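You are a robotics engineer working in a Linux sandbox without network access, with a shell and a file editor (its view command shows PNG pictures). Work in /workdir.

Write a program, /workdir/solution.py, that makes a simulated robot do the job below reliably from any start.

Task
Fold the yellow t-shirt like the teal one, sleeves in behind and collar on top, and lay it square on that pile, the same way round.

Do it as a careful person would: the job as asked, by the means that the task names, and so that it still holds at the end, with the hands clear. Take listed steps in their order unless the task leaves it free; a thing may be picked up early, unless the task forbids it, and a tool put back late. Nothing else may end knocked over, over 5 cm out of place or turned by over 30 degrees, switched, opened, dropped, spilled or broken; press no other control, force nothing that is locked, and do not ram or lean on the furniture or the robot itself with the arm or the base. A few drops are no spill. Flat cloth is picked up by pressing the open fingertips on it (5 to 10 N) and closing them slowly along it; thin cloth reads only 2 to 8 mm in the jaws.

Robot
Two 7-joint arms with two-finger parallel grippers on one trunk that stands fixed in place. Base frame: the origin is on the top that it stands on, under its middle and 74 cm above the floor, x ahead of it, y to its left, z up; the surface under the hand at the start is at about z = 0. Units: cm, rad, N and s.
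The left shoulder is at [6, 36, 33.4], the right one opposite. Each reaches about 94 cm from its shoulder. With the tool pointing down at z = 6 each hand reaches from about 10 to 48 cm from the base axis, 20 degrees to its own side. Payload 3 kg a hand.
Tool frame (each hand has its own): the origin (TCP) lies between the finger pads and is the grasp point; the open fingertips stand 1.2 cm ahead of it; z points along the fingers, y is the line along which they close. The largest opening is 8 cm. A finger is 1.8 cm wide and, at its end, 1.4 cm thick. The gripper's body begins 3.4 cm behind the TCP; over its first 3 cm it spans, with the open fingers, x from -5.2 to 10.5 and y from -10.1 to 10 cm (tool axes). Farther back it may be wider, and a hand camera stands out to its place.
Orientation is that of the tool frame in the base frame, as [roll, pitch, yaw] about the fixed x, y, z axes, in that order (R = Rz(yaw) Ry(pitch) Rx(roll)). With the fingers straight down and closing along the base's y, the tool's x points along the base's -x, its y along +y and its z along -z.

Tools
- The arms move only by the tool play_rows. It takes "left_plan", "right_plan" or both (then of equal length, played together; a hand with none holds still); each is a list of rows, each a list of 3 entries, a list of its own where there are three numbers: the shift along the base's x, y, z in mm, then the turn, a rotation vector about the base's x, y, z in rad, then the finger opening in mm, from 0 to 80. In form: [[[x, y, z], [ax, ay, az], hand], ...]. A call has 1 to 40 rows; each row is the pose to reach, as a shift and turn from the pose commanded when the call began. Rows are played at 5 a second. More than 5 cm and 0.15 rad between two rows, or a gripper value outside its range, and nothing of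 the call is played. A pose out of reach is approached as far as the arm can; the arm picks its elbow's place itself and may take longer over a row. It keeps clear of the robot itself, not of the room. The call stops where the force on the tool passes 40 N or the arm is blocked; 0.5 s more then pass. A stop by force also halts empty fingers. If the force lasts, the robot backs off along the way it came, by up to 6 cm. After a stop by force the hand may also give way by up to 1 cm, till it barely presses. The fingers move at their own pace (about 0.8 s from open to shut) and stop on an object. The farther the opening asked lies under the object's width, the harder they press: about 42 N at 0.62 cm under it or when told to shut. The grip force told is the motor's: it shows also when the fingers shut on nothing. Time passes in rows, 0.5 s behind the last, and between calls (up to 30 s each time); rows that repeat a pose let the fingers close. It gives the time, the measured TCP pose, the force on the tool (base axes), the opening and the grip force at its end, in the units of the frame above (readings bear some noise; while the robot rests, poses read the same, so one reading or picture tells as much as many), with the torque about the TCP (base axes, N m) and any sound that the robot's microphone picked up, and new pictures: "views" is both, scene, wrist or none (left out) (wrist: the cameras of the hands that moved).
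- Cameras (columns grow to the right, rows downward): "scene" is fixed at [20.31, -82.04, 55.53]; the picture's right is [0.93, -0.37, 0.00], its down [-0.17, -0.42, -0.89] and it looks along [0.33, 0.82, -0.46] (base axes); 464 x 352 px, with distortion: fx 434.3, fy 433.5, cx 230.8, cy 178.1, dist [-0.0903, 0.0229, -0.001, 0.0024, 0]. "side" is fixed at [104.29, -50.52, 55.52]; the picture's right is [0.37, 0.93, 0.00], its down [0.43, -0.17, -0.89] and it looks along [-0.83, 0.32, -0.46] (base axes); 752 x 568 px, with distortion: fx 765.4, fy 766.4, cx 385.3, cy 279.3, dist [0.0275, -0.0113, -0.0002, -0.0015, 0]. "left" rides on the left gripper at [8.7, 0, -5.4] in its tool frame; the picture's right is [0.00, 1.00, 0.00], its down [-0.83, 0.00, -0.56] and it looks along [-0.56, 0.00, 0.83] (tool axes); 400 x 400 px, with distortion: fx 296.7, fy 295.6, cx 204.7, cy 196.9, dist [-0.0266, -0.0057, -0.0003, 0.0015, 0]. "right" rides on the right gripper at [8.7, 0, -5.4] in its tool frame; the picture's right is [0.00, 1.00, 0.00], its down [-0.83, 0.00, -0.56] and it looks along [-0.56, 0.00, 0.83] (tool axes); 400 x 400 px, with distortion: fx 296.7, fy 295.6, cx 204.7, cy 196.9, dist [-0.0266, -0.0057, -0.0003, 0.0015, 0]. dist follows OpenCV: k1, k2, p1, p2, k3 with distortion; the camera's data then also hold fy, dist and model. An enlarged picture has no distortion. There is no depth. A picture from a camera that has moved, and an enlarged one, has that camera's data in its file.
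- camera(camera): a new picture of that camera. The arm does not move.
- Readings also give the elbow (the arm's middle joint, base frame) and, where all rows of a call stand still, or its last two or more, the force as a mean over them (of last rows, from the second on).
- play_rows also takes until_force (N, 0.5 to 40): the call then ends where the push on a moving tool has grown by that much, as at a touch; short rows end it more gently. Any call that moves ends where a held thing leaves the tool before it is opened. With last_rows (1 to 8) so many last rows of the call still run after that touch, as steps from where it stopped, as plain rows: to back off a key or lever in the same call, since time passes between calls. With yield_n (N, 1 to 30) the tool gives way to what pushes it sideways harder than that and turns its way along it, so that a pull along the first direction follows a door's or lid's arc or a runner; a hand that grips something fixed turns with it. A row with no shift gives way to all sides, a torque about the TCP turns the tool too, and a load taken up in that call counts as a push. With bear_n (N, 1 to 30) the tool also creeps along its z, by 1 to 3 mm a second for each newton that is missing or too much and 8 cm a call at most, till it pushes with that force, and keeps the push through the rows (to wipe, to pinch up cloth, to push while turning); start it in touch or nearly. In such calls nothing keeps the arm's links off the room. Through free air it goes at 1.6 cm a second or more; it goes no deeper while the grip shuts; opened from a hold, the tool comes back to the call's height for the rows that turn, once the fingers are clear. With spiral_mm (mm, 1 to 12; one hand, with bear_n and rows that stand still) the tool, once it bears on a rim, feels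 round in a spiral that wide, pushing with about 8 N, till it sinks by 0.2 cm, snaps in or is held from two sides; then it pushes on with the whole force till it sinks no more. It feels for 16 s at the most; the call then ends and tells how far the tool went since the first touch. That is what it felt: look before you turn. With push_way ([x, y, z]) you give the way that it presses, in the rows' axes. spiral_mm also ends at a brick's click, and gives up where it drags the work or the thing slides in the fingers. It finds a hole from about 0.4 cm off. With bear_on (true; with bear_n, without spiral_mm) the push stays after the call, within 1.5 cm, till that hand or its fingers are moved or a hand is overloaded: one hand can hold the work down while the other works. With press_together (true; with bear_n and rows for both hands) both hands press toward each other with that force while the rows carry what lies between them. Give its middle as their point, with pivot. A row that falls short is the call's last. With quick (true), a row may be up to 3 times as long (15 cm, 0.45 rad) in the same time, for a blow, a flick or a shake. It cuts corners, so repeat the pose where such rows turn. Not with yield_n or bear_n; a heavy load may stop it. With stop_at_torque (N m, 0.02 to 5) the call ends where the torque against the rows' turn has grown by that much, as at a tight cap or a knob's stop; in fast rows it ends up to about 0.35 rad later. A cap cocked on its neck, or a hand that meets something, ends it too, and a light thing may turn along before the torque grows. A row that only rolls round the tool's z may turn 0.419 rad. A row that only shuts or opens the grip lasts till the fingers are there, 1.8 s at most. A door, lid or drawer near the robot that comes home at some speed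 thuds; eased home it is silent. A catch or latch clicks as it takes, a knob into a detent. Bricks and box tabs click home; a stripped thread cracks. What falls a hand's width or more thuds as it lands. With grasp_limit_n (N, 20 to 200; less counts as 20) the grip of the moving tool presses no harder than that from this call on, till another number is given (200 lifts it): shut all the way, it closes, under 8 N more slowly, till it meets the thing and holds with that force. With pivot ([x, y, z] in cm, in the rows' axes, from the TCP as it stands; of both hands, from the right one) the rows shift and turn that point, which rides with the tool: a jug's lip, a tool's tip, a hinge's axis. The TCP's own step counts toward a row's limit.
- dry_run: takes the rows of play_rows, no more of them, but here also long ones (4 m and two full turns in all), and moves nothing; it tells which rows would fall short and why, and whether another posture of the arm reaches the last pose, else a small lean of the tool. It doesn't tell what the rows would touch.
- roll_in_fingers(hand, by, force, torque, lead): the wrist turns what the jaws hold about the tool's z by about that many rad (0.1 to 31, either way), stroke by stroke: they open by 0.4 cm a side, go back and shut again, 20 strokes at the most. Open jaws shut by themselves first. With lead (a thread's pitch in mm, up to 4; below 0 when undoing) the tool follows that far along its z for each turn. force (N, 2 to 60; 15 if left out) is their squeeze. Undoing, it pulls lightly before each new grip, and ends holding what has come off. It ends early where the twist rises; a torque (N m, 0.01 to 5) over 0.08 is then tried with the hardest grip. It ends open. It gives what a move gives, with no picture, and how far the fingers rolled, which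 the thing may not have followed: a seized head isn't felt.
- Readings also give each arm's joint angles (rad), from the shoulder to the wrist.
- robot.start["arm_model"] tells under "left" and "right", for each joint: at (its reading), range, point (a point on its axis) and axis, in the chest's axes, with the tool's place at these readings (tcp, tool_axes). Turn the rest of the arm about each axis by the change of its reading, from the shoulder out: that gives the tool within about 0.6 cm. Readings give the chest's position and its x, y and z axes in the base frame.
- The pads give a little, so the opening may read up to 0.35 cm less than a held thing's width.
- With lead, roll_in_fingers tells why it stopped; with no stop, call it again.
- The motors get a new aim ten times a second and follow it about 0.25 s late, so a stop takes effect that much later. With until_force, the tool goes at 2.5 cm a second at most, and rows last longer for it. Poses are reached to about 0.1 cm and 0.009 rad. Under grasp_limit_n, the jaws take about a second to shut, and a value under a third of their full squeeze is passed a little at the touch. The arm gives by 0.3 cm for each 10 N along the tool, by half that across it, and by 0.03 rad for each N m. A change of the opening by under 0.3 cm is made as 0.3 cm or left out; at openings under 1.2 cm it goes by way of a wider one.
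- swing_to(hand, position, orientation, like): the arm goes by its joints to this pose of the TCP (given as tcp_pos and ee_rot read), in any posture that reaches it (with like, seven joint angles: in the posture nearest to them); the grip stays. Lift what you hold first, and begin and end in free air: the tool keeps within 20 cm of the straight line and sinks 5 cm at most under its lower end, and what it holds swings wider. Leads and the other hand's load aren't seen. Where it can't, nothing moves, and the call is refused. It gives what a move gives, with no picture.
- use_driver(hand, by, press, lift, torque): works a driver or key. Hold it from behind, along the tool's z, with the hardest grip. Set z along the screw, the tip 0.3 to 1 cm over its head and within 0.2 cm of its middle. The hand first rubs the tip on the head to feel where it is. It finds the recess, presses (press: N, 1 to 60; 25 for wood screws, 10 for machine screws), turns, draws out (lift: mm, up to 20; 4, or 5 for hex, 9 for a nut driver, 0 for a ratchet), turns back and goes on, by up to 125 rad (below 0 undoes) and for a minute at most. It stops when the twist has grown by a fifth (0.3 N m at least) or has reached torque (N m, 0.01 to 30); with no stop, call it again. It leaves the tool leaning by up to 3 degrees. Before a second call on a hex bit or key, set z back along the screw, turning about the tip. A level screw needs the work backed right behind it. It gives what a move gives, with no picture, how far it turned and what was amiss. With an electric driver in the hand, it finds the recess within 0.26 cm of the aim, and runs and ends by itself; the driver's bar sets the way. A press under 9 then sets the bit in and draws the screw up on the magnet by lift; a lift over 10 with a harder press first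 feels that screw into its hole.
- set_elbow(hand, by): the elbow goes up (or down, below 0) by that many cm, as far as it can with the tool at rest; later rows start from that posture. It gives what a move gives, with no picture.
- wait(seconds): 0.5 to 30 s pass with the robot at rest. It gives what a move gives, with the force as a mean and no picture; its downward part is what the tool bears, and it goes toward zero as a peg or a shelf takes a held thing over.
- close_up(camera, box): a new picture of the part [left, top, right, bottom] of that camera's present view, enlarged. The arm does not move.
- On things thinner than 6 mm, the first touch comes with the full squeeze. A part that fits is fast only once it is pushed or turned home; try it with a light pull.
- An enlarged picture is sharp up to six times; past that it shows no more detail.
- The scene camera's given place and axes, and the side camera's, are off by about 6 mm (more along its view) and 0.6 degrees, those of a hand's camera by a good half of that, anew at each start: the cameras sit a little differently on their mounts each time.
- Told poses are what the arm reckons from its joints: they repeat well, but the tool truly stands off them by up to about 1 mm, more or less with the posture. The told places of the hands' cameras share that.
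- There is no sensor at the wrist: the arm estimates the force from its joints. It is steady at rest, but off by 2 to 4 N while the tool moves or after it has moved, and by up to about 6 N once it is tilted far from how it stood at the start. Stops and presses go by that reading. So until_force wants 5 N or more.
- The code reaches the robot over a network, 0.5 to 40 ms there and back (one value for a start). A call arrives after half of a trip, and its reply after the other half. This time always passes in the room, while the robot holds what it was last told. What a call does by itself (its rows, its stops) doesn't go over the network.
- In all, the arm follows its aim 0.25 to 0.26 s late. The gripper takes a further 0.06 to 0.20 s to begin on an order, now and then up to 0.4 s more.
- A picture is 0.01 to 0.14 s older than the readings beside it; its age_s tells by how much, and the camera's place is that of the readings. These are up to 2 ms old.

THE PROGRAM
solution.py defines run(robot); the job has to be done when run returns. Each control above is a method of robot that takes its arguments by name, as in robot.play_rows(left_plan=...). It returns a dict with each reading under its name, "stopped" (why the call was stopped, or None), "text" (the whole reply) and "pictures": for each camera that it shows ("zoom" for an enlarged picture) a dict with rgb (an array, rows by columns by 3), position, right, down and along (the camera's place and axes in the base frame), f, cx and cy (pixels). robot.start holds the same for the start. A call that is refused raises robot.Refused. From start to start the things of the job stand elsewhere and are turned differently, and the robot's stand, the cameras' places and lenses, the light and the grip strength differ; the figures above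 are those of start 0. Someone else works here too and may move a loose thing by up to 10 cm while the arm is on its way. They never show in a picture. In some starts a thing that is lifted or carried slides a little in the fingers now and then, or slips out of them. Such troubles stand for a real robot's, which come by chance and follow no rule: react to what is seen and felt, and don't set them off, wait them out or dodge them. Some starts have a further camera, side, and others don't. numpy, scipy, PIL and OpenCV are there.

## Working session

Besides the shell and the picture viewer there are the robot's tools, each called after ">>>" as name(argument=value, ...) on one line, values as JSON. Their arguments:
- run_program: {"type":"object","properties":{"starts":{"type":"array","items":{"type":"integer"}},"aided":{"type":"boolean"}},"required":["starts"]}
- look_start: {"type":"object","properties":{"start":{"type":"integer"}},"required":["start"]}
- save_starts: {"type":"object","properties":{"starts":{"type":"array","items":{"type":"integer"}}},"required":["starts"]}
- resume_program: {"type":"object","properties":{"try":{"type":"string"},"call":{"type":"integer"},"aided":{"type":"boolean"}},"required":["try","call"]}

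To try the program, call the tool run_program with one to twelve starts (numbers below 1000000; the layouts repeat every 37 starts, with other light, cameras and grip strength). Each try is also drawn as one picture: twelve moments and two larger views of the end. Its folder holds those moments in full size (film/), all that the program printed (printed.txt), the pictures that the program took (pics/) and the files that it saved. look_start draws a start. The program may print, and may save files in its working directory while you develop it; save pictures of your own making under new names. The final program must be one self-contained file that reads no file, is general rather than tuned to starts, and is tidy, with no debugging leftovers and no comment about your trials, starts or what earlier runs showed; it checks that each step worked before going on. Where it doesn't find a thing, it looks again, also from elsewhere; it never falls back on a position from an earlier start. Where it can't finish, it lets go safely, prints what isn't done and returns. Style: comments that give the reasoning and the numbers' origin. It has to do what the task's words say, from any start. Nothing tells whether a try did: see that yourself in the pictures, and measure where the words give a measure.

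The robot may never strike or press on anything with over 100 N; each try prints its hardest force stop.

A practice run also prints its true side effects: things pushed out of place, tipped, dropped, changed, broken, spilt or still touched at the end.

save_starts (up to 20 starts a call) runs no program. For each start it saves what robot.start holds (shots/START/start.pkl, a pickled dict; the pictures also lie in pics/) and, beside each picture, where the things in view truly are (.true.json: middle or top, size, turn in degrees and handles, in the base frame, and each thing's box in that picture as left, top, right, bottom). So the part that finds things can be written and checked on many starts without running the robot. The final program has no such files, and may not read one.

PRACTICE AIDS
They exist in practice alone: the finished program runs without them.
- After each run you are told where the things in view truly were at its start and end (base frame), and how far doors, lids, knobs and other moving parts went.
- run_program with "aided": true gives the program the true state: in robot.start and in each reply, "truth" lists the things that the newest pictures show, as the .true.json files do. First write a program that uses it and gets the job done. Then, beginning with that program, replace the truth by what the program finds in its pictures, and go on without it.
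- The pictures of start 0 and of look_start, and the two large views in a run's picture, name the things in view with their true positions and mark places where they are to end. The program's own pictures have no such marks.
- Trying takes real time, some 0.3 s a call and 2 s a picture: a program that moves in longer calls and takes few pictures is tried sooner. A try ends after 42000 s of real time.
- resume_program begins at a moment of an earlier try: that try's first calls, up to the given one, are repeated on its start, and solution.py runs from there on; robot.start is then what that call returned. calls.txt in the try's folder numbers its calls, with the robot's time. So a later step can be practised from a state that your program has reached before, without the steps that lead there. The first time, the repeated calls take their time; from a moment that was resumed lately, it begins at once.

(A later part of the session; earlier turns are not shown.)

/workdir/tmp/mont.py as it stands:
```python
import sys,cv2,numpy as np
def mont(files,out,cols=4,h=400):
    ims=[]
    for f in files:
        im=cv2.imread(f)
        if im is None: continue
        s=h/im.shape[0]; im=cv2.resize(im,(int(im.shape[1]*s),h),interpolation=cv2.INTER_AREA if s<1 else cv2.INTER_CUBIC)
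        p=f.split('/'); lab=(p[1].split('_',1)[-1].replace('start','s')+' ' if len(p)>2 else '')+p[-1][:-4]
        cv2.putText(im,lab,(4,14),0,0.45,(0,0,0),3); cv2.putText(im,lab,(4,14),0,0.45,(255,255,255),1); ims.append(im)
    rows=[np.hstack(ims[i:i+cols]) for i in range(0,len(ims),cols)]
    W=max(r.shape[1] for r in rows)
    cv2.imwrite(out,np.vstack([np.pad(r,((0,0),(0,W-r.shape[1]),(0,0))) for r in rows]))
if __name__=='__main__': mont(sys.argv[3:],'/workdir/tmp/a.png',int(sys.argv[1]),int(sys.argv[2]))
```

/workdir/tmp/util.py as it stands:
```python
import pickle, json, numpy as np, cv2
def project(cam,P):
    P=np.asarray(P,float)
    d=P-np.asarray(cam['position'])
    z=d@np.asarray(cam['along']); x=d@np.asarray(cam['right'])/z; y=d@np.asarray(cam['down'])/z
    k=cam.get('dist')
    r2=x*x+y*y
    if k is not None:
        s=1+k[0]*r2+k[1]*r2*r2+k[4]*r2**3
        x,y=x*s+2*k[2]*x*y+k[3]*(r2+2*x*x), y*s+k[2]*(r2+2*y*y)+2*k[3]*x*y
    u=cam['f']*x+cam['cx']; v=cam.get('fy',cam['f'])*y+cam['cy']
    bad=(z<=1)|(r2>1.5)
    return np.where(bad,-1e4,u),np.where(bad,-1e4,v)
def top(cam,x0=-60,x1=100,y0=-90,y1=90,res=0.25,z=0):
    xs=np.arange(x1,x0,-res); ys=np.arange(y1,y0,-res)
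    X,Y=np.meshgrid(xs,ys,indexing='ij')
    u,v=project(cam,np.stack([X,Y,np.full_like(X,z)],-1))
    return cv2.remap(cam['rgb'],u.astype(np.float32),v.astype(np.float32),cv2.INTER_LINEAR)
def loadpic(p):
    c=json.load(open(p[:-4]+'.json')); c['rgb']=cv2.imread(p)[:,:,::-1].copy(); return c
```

```bash
cd /workdir; for s in 74 78 83 92 75 84 61 62 64 48 53 71; do echo "== $s (layout $((s%37)))"; grep -n -E 'SETBACK|NoWay|REPINCH|stopped|force|END|LANDED|HOME|FAILED' runs/029_start$s/log.txt | grep -v 'until_force.: 6} $' | sed -E 's/ e[0-9]+ q\[[^]]*\]//g; s/real=[0-9]+ //' | cut -c1-260; done
```

```text
== 74 (layout 0)
16:NoWay lay_on_side no place to take the cloth to
17:NoWay lay_by_hem no place to take the cloth to
18:NoWay lay_by_shoulders no place to take the cloth to
59:NoWay lay_on_side no place to take the cloth to
60:NoWay lay_by_hem no place to take the cloth to
70:END LAY shoulders [43.73, -17.0] 330 drag 11
191:LANDED own [[-8.66, -13.43], [9.39, 10.56]] whole [[-8.82, -12.53], [9.38, 10.86]] off 1.98 size [18.04, 23.99] jut 1.3
194:LANDED own [[-8.66, -13.43], [9.39, 10.56]] whole [[-8.82, -12.53], [9.38, 10.86]] off 1.98 size [18.04, 23.99] jut 1.3
195:HOME [-0.61, 15.94] 1.53 0.87
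209:LANDED own [[-8.94, -13.85], [9.1, 10.85]] whole [[-9.02, -13.19], [9.37, 10.29]] off 2.4 size [18.04, 24.71] jut 1.39
210:HOME [-0.36, 1.45] 0.63 0.96
211:END done
== 78 (layout 4)
16:NoWay lay_on_side no place to take the cloth to
17:NoWay lay_by_hem no place to take the cloth to
18:NoWay lay_by_shoulders no place to take the cloth to
43:REPINCH ['left'] [0.13]
63:NoWay lay_on_side no place to take the cloth to
64:NoWay lay_by_hem no place to take the cloth to
66:NoWay lay_by_shoulders no place to take the cloth to
87:m36 t=120.8 rows=17 l:[35.6, 25.0, 37.0, -0.5, 0.0, -0.0] F[4.2, -3.0, -0.6] w0.25 ERR3.1 r:[71.3, 4.1, 36.9, 2.6, 0.3, 0.2] F[-4.1, 1.7, -2.0] w0.36 ERR3.3 {'until_force': 6} stopped in row 13 (left hand): the force on the tool changed by as much as was as
101:NoWay lay_on_side no place to take the cloth to
110:END LAY hem [31.88, -8.68] 340 drag 11
134:NoWay lay_on_side no place to take the cloth to
135:NoWay lay_by_hem no place to take the cloth to
136:NoWay lay_by_shoulders no place to take the cloth to
144:m58 t=176.2 rows=4 r:[31.3, -28.0, 1.7, 1.2, -0.1, -0.3] F[-0.2, -1.0, 1.2] w0.32 {'bear_n': 8, 'push_way': [0, 0, -1]} stopped in row 3 (right hand): the force on the tool passed its limit at 40 N (the readings are from after the stop); the commanded pose
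173:NoWay lay_on_side no place to take the cloth to
182:END LAY hem [31.88, -8.68] 340 drag 11
254:REPINCH ['left'] [0.2]
273:m122 t=346.7 rows=10 r:[27.3, -45.0, 2.1, -2.3, 0.1, 0.5] F[-0.7, -0.6, -0.4] w0.0 ERR3.4  stopped in row 10 (right hand): the force on the tool passed its limit at 40 N (the readings are from after the stop); the commanded pose is now the measured one
326:LANDED own [[-8.57, -11.59], [11.33, 10.83]] whole [[-8.76, -11.47], [10.41, 11.07]] off 1.88 size [19.9, 22.43] jut 2.31
340:END capped
== 83 (layout 9)
16:NoWay lay_on_side no place to take the cloth to
17:NoWay lay_by_hem no place to take the cloth to
18:NoWay lay_by_shoulders no place to take the cloth to
59:NoWay lay_on_side no place to take the cloth to
68:END LAY hem [31.88, -8.68] 340 drag 11
194:LANDED own [[-8.3, -13.38], [8.9, 10.26]] whole [[-8.5, -12.43], [9.09, 10.5]] off 1.93 size [17.19, 23.65] jut 0.55
197:LANDED own [[-8.3, -13.38], [8.9, 10.26]] whole [[-8.5, -12.43], [9.09, 10.5]] off 1.93 size [17.19, 23.65] jut 0.55
198:HOME [0.15, 12.55] 2.43 0.77
212:LANDED own [[-8.34, -13.66], [8.79, 10.23]] whole [[-8.57, -12.78], [8.99, 10.15]] off 2.21 size [17.12, 23.89] jut 0.65
213:HOME [0.3, 0.92] 3.4 0.88
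214:END done
== 92 (layout 18)
16:NoWay lay_on_side no place to take the cloth to
17:NoWay lay_by_hem no place to take the cloth to
18:NoWay lay_by_shoulders no place to take the cloth to
45:m15 t=67.3 rows=15 l:[40.7, 26.6, 37.0, -0.7, -0.0, -0.0] F[-0.1, -0.4, -1.3] w0.47 r:[76.7, -4.0, 36.9, 2.4, 0.3, 0.1] F[-5.3, 1.2, 0.3] w0.33 {'until_force': 6} stopped in row 15 (left hand): the force on the tool changed by as much as was asked; the comm
59:NoWay lay_on_side no place to take the cloth to
60:NoWay lay_by_hem no place to take the cloth to
61:NoWay lay_by_shoulders no place to take the cloth to
83:m33 t=118.9 rows=19 l:[44.5, 23.2, 37.1, -0.7, -0.0, -0.0] F[-0.2, -1.7, 0.3] w0.37 ERR5.3 r:[72.7, -0.9, 36.8, 2.4, 0.3, 0.1] F[-2.7, 1.5, 1.0] w0.39 ERR5.5 {'until_force': 6} stopped in row 10 (right hand): the force on the tool changed by as much as was 
97:NoWay lay_on_side no place to take the cloth to
98:NoWay lay_by_hem no place to take the cloth to
99:NoWay lay_by_shoulders no place to take the cloth to
122:m51 t=173.1 rows=13 l:[40.8, 26.3, 37.1, -0.7, 0.0, 0.0] F[2.6, -1.7, 0.7] w0.39 r:[76.5, -3.9, 36.9, 2.4, 0.3, 0.1] F[-2.2, 2.3, 0.1] w0.52 {'until_force': 6} stopped in row 13 (left hand): the force on the tool changed by as much as was asked; the comman
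136:NoWay lay_on_side no place to take the cloth to
145:END LAY hem [31.88, -8.68] 340 drag 11
271:LANDED own [[-10.4, -13.42], [7.94, 10.33]] whole [[-9.86, -12.42], [8.08, 10.58]] off 1.97 size [18.35, 23.75] jut 1.52
291:END capped
== 75 (layout 1)
44:NoWay lay_on_side no place to take the cloth to
45:NoWay lay_by_hem no place to take the cloth to
46:NoWay lay_by_shoulders no place to take the cloth to
87:NoWay lay_on_side no place to take the cloth to
88:NoWay lay_by_hem no place to take the cloth to
97:m34 t=121.6 rows=4 l:[45.2, 38.4, 1.5, -1.3, -0.0, -0.0] F[-0.1, -1.0, 6.9] w0.42 r:[50.3, 20.8, 1.5, 1.9, -0.0, -0.0] F[0.0, -0.6, 0.3] w0.21 {'bear_n': 8, 'push_way': [0, 0, -1]} stopped in row 3 (left hand): the force on the tool passed its limit at 40 N
98:END LAY shoulders [36.47, 19.29] 140 drag 11
121:NoWay lay_on_side no place to take the cloth to
130:END LAY hem [38.47, 18.71] 220 drag 7
132:m47 t=156.4 rows=7 l:[7.0, 12.4, 46.9, -0.9, 0.0, -0.3] F[2.2, -4.2, 0.2] w0.25 ERR0.7 r:[26.4, -11.0, 46.8, 2.3, 0.0, -0.0] F[-2.6, 2.2, -0.5] w0.3 ERR0.7 {'until_force': 6} stopped in row 7 (right hand): the force on the tool changed by as much as was as
185:m68 t=209.8 rows=4 l:[24.8, 33.5, 1.7, -0.6, -0.5, 0.3] F[0.0, -2.0, 7.9] w0.4 r:[40.6, 4.6, 1.5, 2.1, 0.0, 0.0] F[0.8, -0.4, 1.8] w0.42 {'bear_n': 8, 'push_way': [0, 0, -1]} stopped in row 3 (left hand): the force on the tool passed its limit at 40 N (the
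204:REPINCH ['left'] [0.19]
246:REPINCH ['left'] [0.32]
266:LANDED own [[-9.51, -15.06], [9.02, 8.29]] whole [[-9.28, -13.91], [9.14, 9.67]] off 3.61 size [18.53, 23.35] jut 1.58
321:END capped
== 84 (layout 10)
51:NoWay lay_on_side no place to take the cloth to
52:NoWay lay_by_hem no place to take the cloth to
53:NoWay lay_by_shoulders no place to take the cloth to
96:NoWay lay_on_side no place to take the cloth to
97:NoWay lay_by_hem no place to take the cloth to
136:REPINCH ['right'] [0.0]
137:m43 t=147.0 rows=2 r:[51.7, 22.7, 3.4, 2.2, -0.0, 0.0] F[-0.7, 2.6, -0.4] w3.0  stopped in row 2 (left hand): the force on the tool passed its limit at 40 N (the readings are from after the stop); the commanded pose is now the measured one
138:SETBACK stopped in row 2 (left hand): the force on the tool passed its limit at 40 N (the readings are from after the stop); the commanded pose is now the measured one
148:NoWay lay_on_side no place to take the cloth to
149:NoWay lay_by_hem no place to take the cloth to
177:END LAY shoulders [30.47, 12.71] 220 drag 3
192:NoWay lay_on_side no place to take the cloth to
193:NoWay lay_by_hem no place to take the cloth to
194:NoWay lay_by_shoulders no place to take the cloth to
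219:m76 t=246.3 rows=16 l:[73.8, 36.5, 36.9, -1.8, 0.0, -0.0] F[1.3, -2.4, 0.6] w0.35 ERR2.3 r:[66.2, -6.2, 37.0, 1.4, -0.0, 0.0] F[0.6, 4.7, -0.9] w0.28 ERR2.3 {'until_force': 6} stopped in row 14 (right hand): the force on the tool changed by as much as was 
235:NoWay lay_on_side no place to take the cloth to
244:END LAY hem [33.73, 13.0] 30 drag 3
246:m88 t=272.2 rows=4 l:[47.1, 38.4, 46.9, -1.0, 0.0, 0.0] F[3.6, -1.6, 0.6] w0.35 r:[62.1, 11.7, 46.8, 2.1, 0.2, 0.2] F[-1.9, 2.6, 0.6] w0.28 {'until_force': 6} stopped in row 4 (right hand): the force on the tool changed by as much as was asked; the command
278:m100 t=300.8 rows=4 l:[41.7, 29.6, 1.6, -2.5, -0.0, 0.0] F[0.0, -1.0, 2.6] w0.4 r:[11.6, 7.1, 1.4, 0.1, 0.0, 0.0] F[1.3, 0.7, 1.9] w0.25 {'bear_n': 8, 'push_way': [0, 0, -1]} stopped in row 3 (right hand): the force on the tool passed its limit at 40 N (th
279:REPINCH ['right'] [0.25]
283:REPINCH ['right'] [0.28]
339:NoWay lay_on_side no place to take the cloth to
340:NoWay lay_by_hem no place to take the cloth to
359:END LAY shoulders [37.53, 17.29] 40 drag 3
372:END capped
== 61 (layout 24)
16:NoWay lay_on_side no place to take the cloth to
17:NoWay lay_by_hem no place to take the cloth to
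18:NoWay lay_by_shoulders no place to take the cloth to
59:NoWay lay_on_side no place to take the cloth to
68:END LAY hem [37.88, -8.68] 340 drag 7
182:REPINCH ['left', 'right'] [0.49, 0.49]
185:m80 t=245.8 rows=4 l:[33.5, 14.4, 1.4, -1.7, -0.0, -0.0] F[-1.8, -0.4, 1.9] w0.49 ERR0.7 r:[24.1, 2.7, 2.1, 0.9, 0.1, 0.1] F[2.2, 0.5, 5.5] w0.7 {'bear_n': 8, 'push_way': [0, 0, -1]} stopped in row 3 (left hand): the force on the tool passed its limit at 4
186:REPINCH ['left'] [0.49]
189:m83 t=254.8 rows=4 l:[33.2, 14.3, 1.6, -1.7, -0.0, -0.0] F[0.8, 0.8, 1.6] w0.46 {'bear_n': 8, 'push_way': [0, 0, -1]} stopped in row 4 (left hand): the force on the tool passed its limit at 40 N (the readings are from after the stop); the commanded pose is
206:LANDED own [[-10.3, -8.41], [8.4, 13.85]] whole [[-9.7, -11.37], [8.58, 12.69]] off 3.04 size [18.71, 22.26] jut 1.9
249:m110 t=331.5 rows=24 l:[40.0, 22.3, 36.8, -0.5, -0.0, 0.0] F[3.2, -1.8, -0.7] w0.32 ERR8.3 r:[67.0, 6.7, 37.1, 2.6, 0.1, 0.0] F[-1.1, 3.0, 1.2] w0.2 ERR8.3 {'until_force': 6} stopped in row 9 (right hand): the force on the tool changed by as much as was as
263:END capped
== 62 (layout 25)
16:NoWay lay_on_side no place to take the cloth to
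17:NoWay lay_by_hem no place to take the cloth to
18:NoWay lay_by_shoulders no place to take the cloth to
31:REPINCH ['right'] [0.04]
63:NoWay lay_on_side no place to take the cloth to
64:NoWay lay_by_hem no place to take the cloth to
65:NoWay lay_by_shoulders no place to take the cloth to
86:m36 t=120.7 rows=17 l:[35.2, 25.1, 37.0, -0.5, -0.0, -0.0] F[1.1, -2.5, -0.1] w0.3 ERR2.8 r:[71.6, 3.9, 36.9, 2.6, 0.3, 0.2] F[-1.2, 0.6, 0.9] w0.3 ERR2.9 {'until_force': 6} stopped in row 13 (right hand): the force on the tool changed by as much as was ask
100:NoWay lay_on_side no place to take the cloth to
109:END LAY hem [37.88, -10.68] 340 drag 3
182:REPINCH ['left', 'right'] [0.23, 0.19]
224:REPINCH ['left', 'right'] [0.42, 0.49]
244:LANDED own [[-10.75, -7.8], [11.12, 13.44]] whole [[-9.93, -10.95], [10.2, 12.45]] off 3.65 size [21.87, 21.23] jut 3.3
288:REPINCH ['left'] [0.0]
294:m134 t=366.1 rows=23 l:[47.5, 20.8, 36.6, -0.7, 0.0, 0.0] F[2.4, -2.0, 0.3] w0.15 ERR8.4 r:[70.4, 1.0, 37.0, 2.4, 0.3, 0.2] F[-1.4, -0.8, 0.4] w0.3 ERR8.4 {'until_force': 6} stopped in row 8 (left hand): the force on the tool changed by as much as was aske
308:END capped
== 64 (layout 27)
16:NoWay lay_on_side no place to take the cloth to
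17:NoWay lay_by_hem no place to take the cloth to
18:NoWay lay_by_shoulders no place to take the cloth to
59:NoWay lay_on_side no place to take the cloth to
60:NoWay lay_by_hem no place to take the cloth to
70:END LAY shoulders [43.73, -17.0] 330 drag 11
137:m57 t=185.1 rows=4 l:[62.7, -10.9, 3.7, -2.2, -0.0, -0.0] F[2.6, -1.0, 0.6] w3.99 ERR1.9 r:[52.6, -23.8, 3.8, 0.9, 0.1, 0.1] F[0.7, 1.4, 0.8] w3.99 ERR2.0  stopped in row 4 (left hand): the arm was blocked (arm near the other arm); the commanded pose is no
138:SETBACK stopped in row 4 (left hand): the arm was blocked (arm near the other arm); the commanded pose is now the measured one
156:REPINCH ['left', 'right'] [0.24, 0.24]
199:REPINCH ['left', 'right'] [0.45, 0.35]
203:REPINCH ['right'] [0.49]
230:LANDED own [[-11.92, -10.41], [9.3, 13.15]] whole [[-10.96, -10.68], [9.3, 12.24]] off 2.47 size [21.22, 23.56] jut 2.64
273:m123 t=355.9 rows=18 l:[42.2, 23.2, 36.9, -0.7, -0.0, -0.0] F[4.6, -3.4, -1.7] w0.32 ERR2.3 r:[75.1, -4.7, 37.0, 2.4, 0.3, 0.1] F[-0.8, 3.6, -0.3] w0.21 ERR2.5 {'until_force': 6} stopped in row 15 (right hand): the force on the tool changed by as much as w
286:END capped
== 48 (layout 11)
16:NoWay lay_on_side no place to take the cloth to
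17:NoWay lay_by_hem no place to take the cloth to
18:NoWay lay_by_shoulders no place to take the cloth to
59:NoWay lay_on_side no place to take the cloth to
68:END LAY hem [37.88, -12.68] 340 drag 3
139:REPINCH ['right'] [0.24]
212:REPINCH ['left', 'right'] [0.48, 0.44]
216:REPINCH ['left'] [0.4]
236:LANDED own [[-9.3, -15.41], [12.6, 10.77]] whole [[-9.32, -14.33], [11.64, 11.05]] off 3.96 size [21.9, 26.18] jut 2.53
265:REPINCH ['right'] [0.0]
268:m117 t=312.9 rows=4 r:[27.0, -59.0, 1.4, 2.4, -0.1, 0.1] F[-0.7, -2.4, 4.2] w0.16 {'bear_n': 8, 'push_way': [0, 0, -1]} stopped in row 4 (right hand): the force on the tool passed its limit at 40 N (the readings are from after the stop); the commanded pose
281:REPINCH ['left'] [0.12]
300:END capped
== 53 (layout 16)
44:NoWay lay_on_side no place to take the cloth to
45:NoWay lay_by_hem no place to take the cloth to
46:NoWay lay_by_shoulders no place to take the cloth to
87:NoWay lay_on_side no place to take the cloth to
96:END LAY hem [38.47, 18.71] 220 drag 7
205:REPINCH ['left', 'right'] [0.36, 0.51]
209:REPINCH ['left'] [0.41]
229:LANDED own [[-11.06, -9.16], [6.64, 10.74]] whole [[-10.19, -10.89], [7.82, 11.08]] off 2.81 size [17.7, 19.9] jut 1.4
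271:m118 t=354.1 rows=22 l:[70.3, 32.3, 37.0, -1.9, 0.0, 0.0] F[0.3, -1.5, 0.6] w0.07 ERR5.5 r:[57.7, -2.4, 36.8, 1.2, 0.0, -0.0] F[1.0, 0.8, -0.4] w0.39 ERR5.6 {'until_force': 6} stopped in row 11 (left hand): the held thing left the tool; the commanded pose 
272:SETBACK the cloth slipped out of the fingers
304:END capped
== 71 (layout 34)
52:NoWay lay_on_side no place to take the cloth to
53:NoWay lay_by_hem no place to take the cloth to
54:NoWay lay_by_shoulders no place to take the cloth to
79:REPINCH ['right'] [0.0]
99:NoWay lay_on_side no place to take the cloth to
100:NoWay lay_by_hem no place to take the cloth to
110:END LAY shoulders [36.27, 19.0] 150 drag 11
124:NoWay lay_on_side no place to take the cloth to
125:NoWay lay_by_hem no place to take the cloth to
126:NoWay lay_by_shoulders no place to take the cloth to
149:m56 t=189.5 rows=16 l:[75.5, 27.0, 37.0, -2.1, -0.0, 0.0] F[-1.9, -4.2, -2.0] w0.23 ERR1.6 r:[52.9, -11.8, 37.0, 1.0, -0.0, -0.0] F[2.8, 2.9, -0.2] w0.39 ERR1.5 {'until_force': 6} stopped in row 15 (right hand): the force on the tool changed by as much as 
163:NoWay lay_on_side no place to take the cloth to
164:NoWay lay_by_hem no place to take the cloth to
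165:NoWay lay_by_shoulders no place to take the cloth to
182:m71 t=224.1 rows=4 l:[30.2, 19.2, 1.6, 0.1, -0.1, -0.0] F[1.2, -0.3, 6.5] w0.35 {'bear_n': 8, 'push_way': [0, 0, -1]} stopped in row 3 (left hand): the force on the tool passed its limit at 40 N (the readings are from after the stop); the commanded pose is
201:NoWay lay_on_side no place to take the cloth to
210:END LAY hem [36.47, 20.71] 220 drag 11
293:m115 t=333.1 rows=4 l:[22.8, 32.6, 1.7, -0.5, -0.5, 0.3] F[2.7, 1.3, 7.6] w0.31 r:[40.1, 6.1, 1.5, 2.2, 0.0, 0.0] F[1.5, -1.1, 1.8] w0.27 {'bear_n': 8, 'push_way': [0, 0, -1]} stopped in row 3 (left hand): the force on the tool passed its limit at 40 N (th
307:m123 t=351.8 rows=3 l:[36.6, 59.7, 16.9, -2.3, -0.2, -0.2] F[2.3, 1.2, -1.4] w5.5 ERR10.7 r:[33.9, 35.4, 17.4, 1.3, 0.0, 0.2] F[0.5, -1.3, -1.5] w5.5 ERR10.0  stopped in row 2 (left hand): the arm was blocked (arm near the other arm); the commanded pose is
308:SETBACK stopped in row 2 (left hand): the arm was blocked (arm near the other arm); the commanded pose is now the measured one
362:REPINCH ['left'] [0.43]
382:LANDED own [[-8.81, -9.67], [11.74, 13.57]] whole [[-9.1, -9.96], [10.82, 12.53]] off 2.29 size [20.55, 23.24] jut 3.42
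401:END capped
```

```bash
cd /workdir; cat tmp/stagegrid.py; python tmp/stagegrid.py 330 runs/029_start74 runs/029_start83 runs/029_start92 runs/029_start78 runs/029_start75
```

```text
import sys,numpy as np,cv2
sys.path.insert(0,'/workdir/tmp')
from watch import *
# one row per run: last 'side' before first strip, first strip, first packet, first landed
n=int(sys.argv[1]); rows=[]
for d in sys.argv[2:]:
    es=entries(d,'LOOK'); tags=[e[0].split()[-1] for e in es]; row=[]
    for tag,half,z in (('side',27,0.5),('strip',27,1),('packet',17,1.7),('landed',17,6)):
        k=None
        if tag=='side' and 'strip' in tags: k=tags.index('strip')-1
        elif tag in tags: k=tags.index(tag)
        if k is None: row.append(np.zeros((n,n,3),np.uint8)); continue
        a=load(d,es[k][1])[0]
        g=Grid((35,-5),60,0.5); m=largest(g.sample(a,is_yellow(a['rgb']),z)>0.5); p=g.xy[m]; c=(p.max(0)+p.min(0))/2
        im=view(a,c,half,n,z); cv2.putText(im,d.split('_start')[1]+' '+es[k][1]+' '+tag,(4,14),0,0.5,(255,255,255))
        for name,q in zip(('H2','H1','S1','S2','N'),es[k][2] or []):
            u,v=int((half-(q[1]-c[1]))*n/2/half),int((half-(q[0]-c[0]))*n/2/half)
            cv2.circle(im,(u,v),2,(255,0,255),-1); cv2.putText(im,name,(u+3,v-3),0,0.35,(255,0,255))
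        row.append(im)
    rows.append(np.vstack(row))
cv2.imwrite('/workdir/tmp/a.png',np.hstack(rows)[:,:,::-1])
```

View /workdir/tmp/a.png

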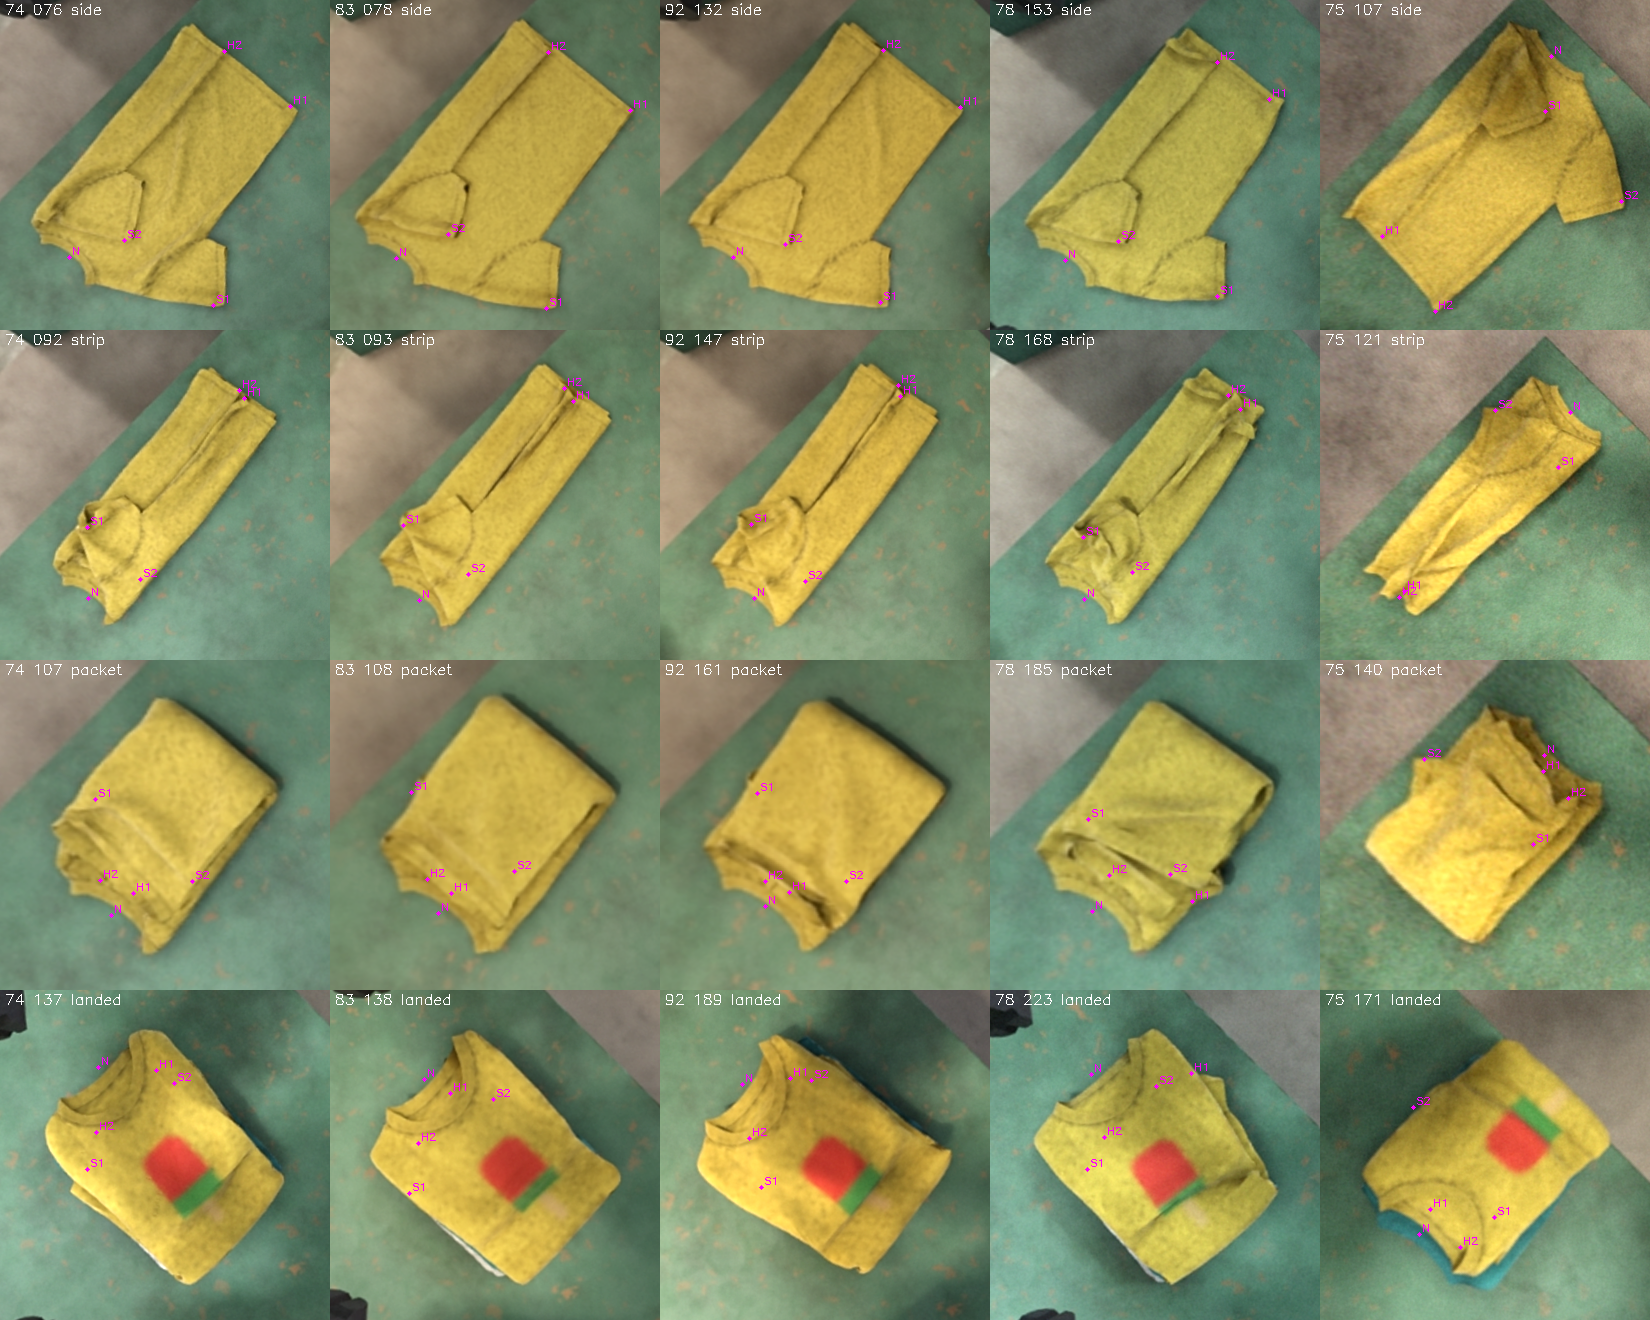

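```bash
cd /workdir; ls runs/029_start{74,83,92,78,75}/pics/*zoom*.png; python tmp/mont.py 3 400 $(ls runs/029_start{74,83,92,78,75}/pics/*zoom*.png)
```

```text
runs/029_start74/pics/139_zoom.png
runs/029_start74/pics/141_zoom.png
runs/029_start75/pics/173_zoom.png
runs/029_start75/pics/175_zoom.png
runs/029_start78/pics/225_zoom.png
runs/029_start78/pics/227_zoom.png
runs/029_start83/pics/140_zoom.png
runs/029_start83/pics/142_zoom.png
runs/029_start92/pics/191_zoom.png
runs/029_start92/pics/193_zoom.png
```

View /workdir/tmp/a.png

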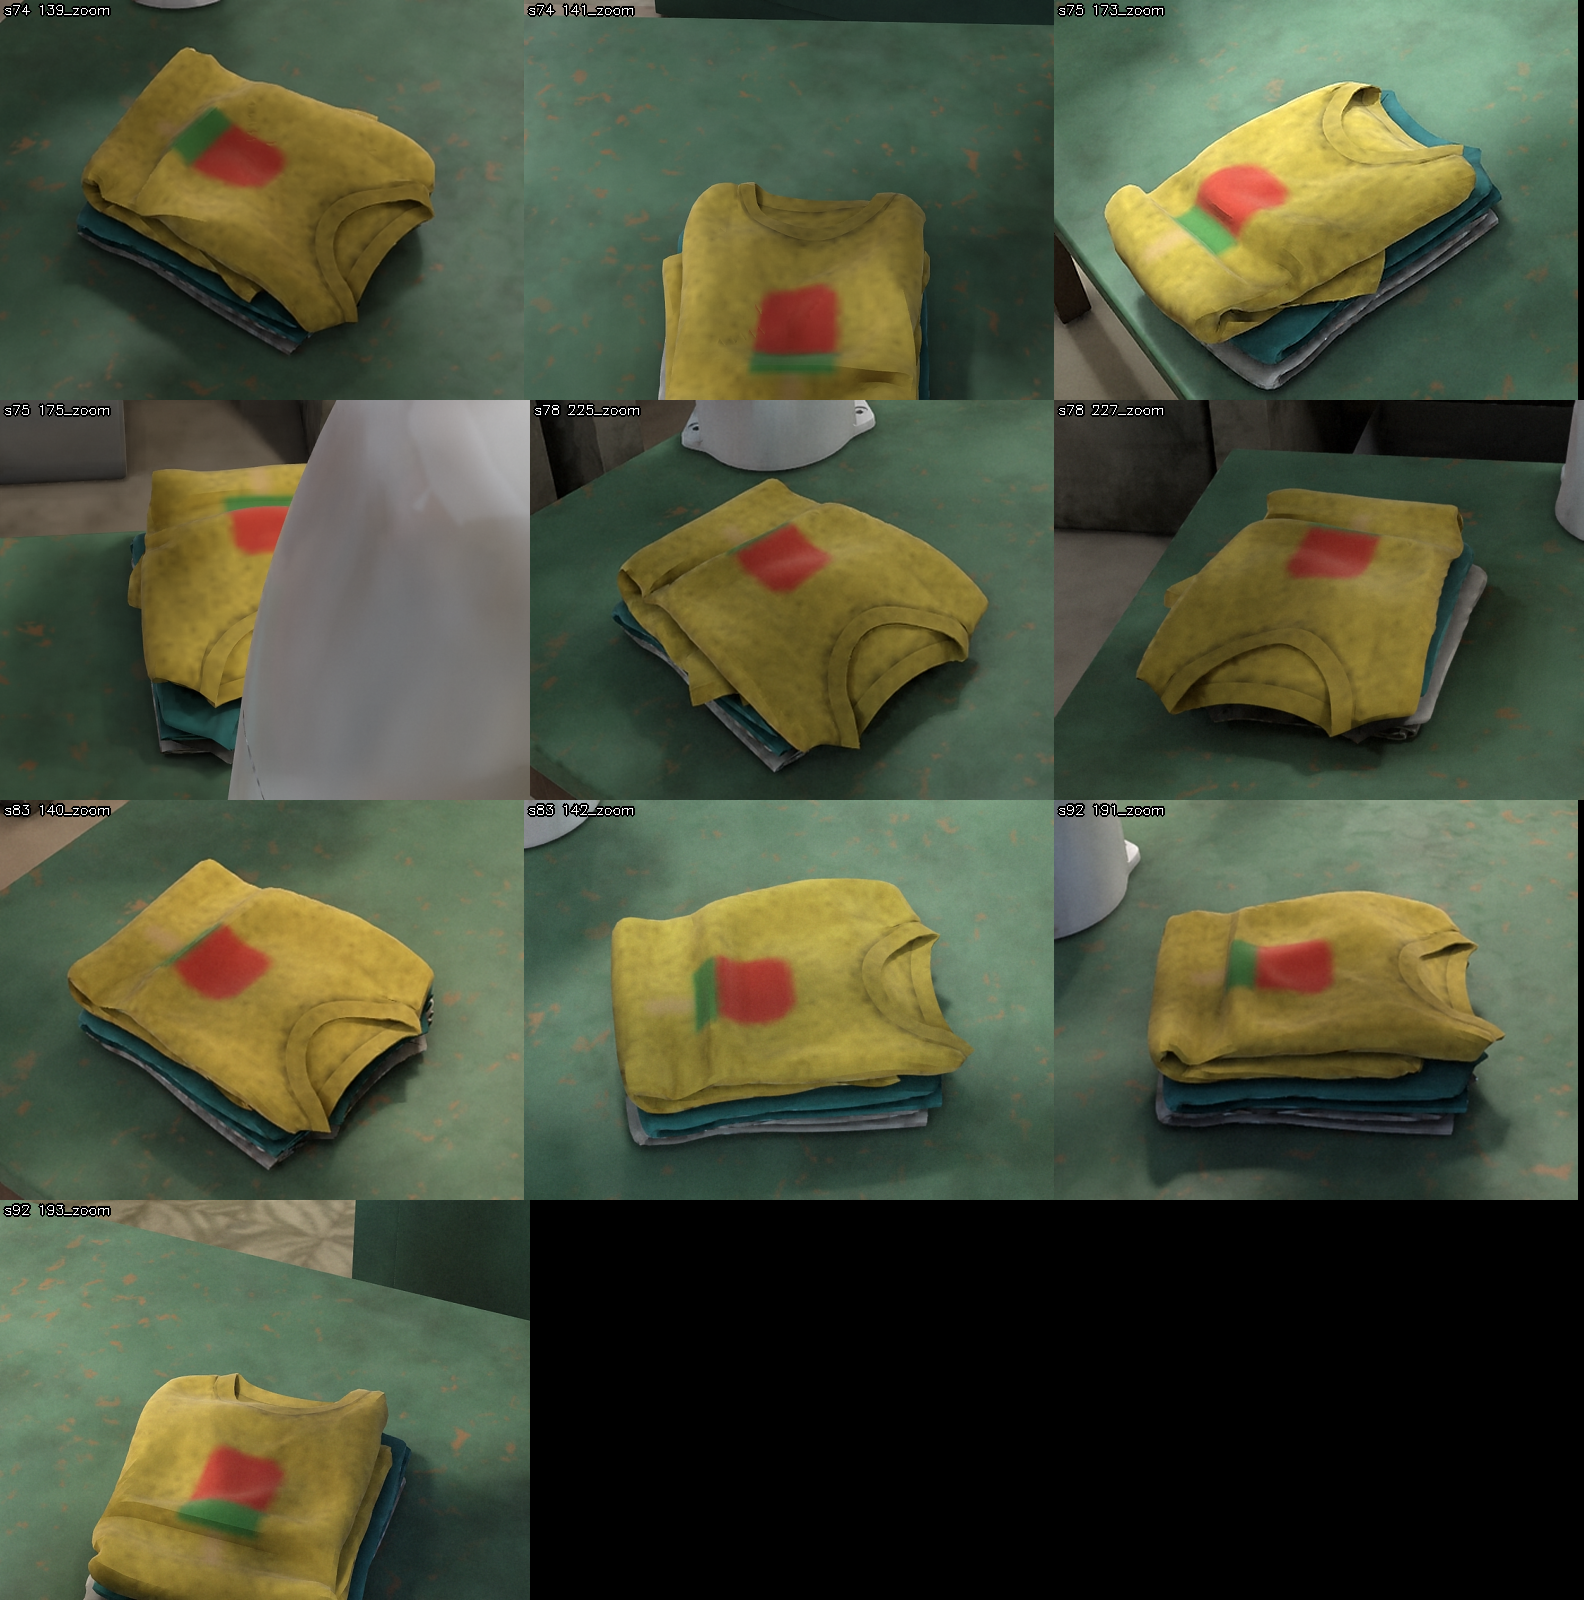

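```bash
cd /workdir; cat tmp/watch.py | head -60; HALF=26 python tmp/watch.py 'LOOK strip' 4 420 runs/029_start{74,83,92,78,75,61,62,64,48,53,71}
```

```text
import sys,glob,os,re,ast,numpy as np,cv2
sys.path.insert(0,'/workdir/dev'); sys.path.insert(0,'/workdir/tmp')
from a_core import *
import util
def entries(d,pat):
    out=[];last=None
    for l in open(d+'/log.txt'):
        m=re.match(r'(.*) PICS (\d+)',l)
        if m and re.search(pat,m.group(1)): last=[m.group(1),m.group(2),None]; out.append(last)
        elif m: last=None
        m=re.match(r'(.*) TRUTH (\[\[.*\]\]) neck (\[.*?\])',l)
        if m and last: last[2]=ast.literal_eval(m.group(2))+[ast.literal_eval(m.group(3))]
    keep=[]
    for e in out:
        if keep and e[2] and keep[-1][2] and abs(np.array(e[2])-keep[-1][2]).max()<1.0 and e[0]==keep[-1][0]: continue
        keep.append(e)
    return keep
def view(a,c,half,n,z=0.5):
    res=2*half/n; g=(np.arange(n)*res-half)
    P=np.array(c)+(-g)[:,None,None]*unit(0.)+g[None,:,None]*unit(-np.pi/2)
    u,v=project(a,np.dstack([P,np.full((n,n),z)])); im=cv2.remap(a['rgb'],u,v,cv2.INTER_CUBIC)
    ok=im.sum(-1)>0
    return np.ascontiguousarray(np.clip(im*(170/np.percentile(im[ok],85)),0,255).astype(np.uint8))
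def load(d,num):
    return [util.loadpic(f) for k in (num,'%03d'%(int(num)-1)) for f in glob.glob(f'{d}/pics/{k}_*.png') if 'left' in f or 'right' in f]
if __name__=='__main__':
    pat,cols,n=sys.argv[1],int(sys.argv[2]),int(sys.argv[3]); half=float(os.environ.get('HALF',32))
    ims=[]
    for d in sys.argv[4:]:
        for tag,num,tr in entries(d,pat):
            for a in load(d,num)[:1]:
                z=5.5 if 'END' in tag else 0.5
                g=Grid((35,-5),60,0.5); m=largest(g.sample(a,is_yellow(a['rgb']),z)>0.5); p=g.xy[m]; c=(p.max(0)+p.min(0))/2 if len(p) else np.array((35,0))
                im=view(a,c,half,n,z); cv2.putText(im,d.split('_start')[1]+' '+num+' '+tag.split()[-1],(4,14),0,0.5,(255,255,255))
                for name,q in zip(('H2','H1','S1','S2','N'),tr or []):
                    u,v=int((half-(q[1]-c[1]))*n/2/half),int((half-(q[0]-c[0]))*n/2/half)
                    col=(255,0,255) if q[2]<4 and q[2]>-1 else (0,255,255)
                    cv2.circle(im,(u,v),2,col,-1); cv2.putText(im,name,(u+3,v-3),0,0.35,col)
                ims.append(im)
    ims+=[np.zeros_like(ims[0])]*(-len(ims)%cols)
    cv2.imwrite('/workdir/tmp/a.png',np.vstack([np.hstack(ims[i:i+cols]) for i in range(0,len(ims),cols)])[:,:,::-1])
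```

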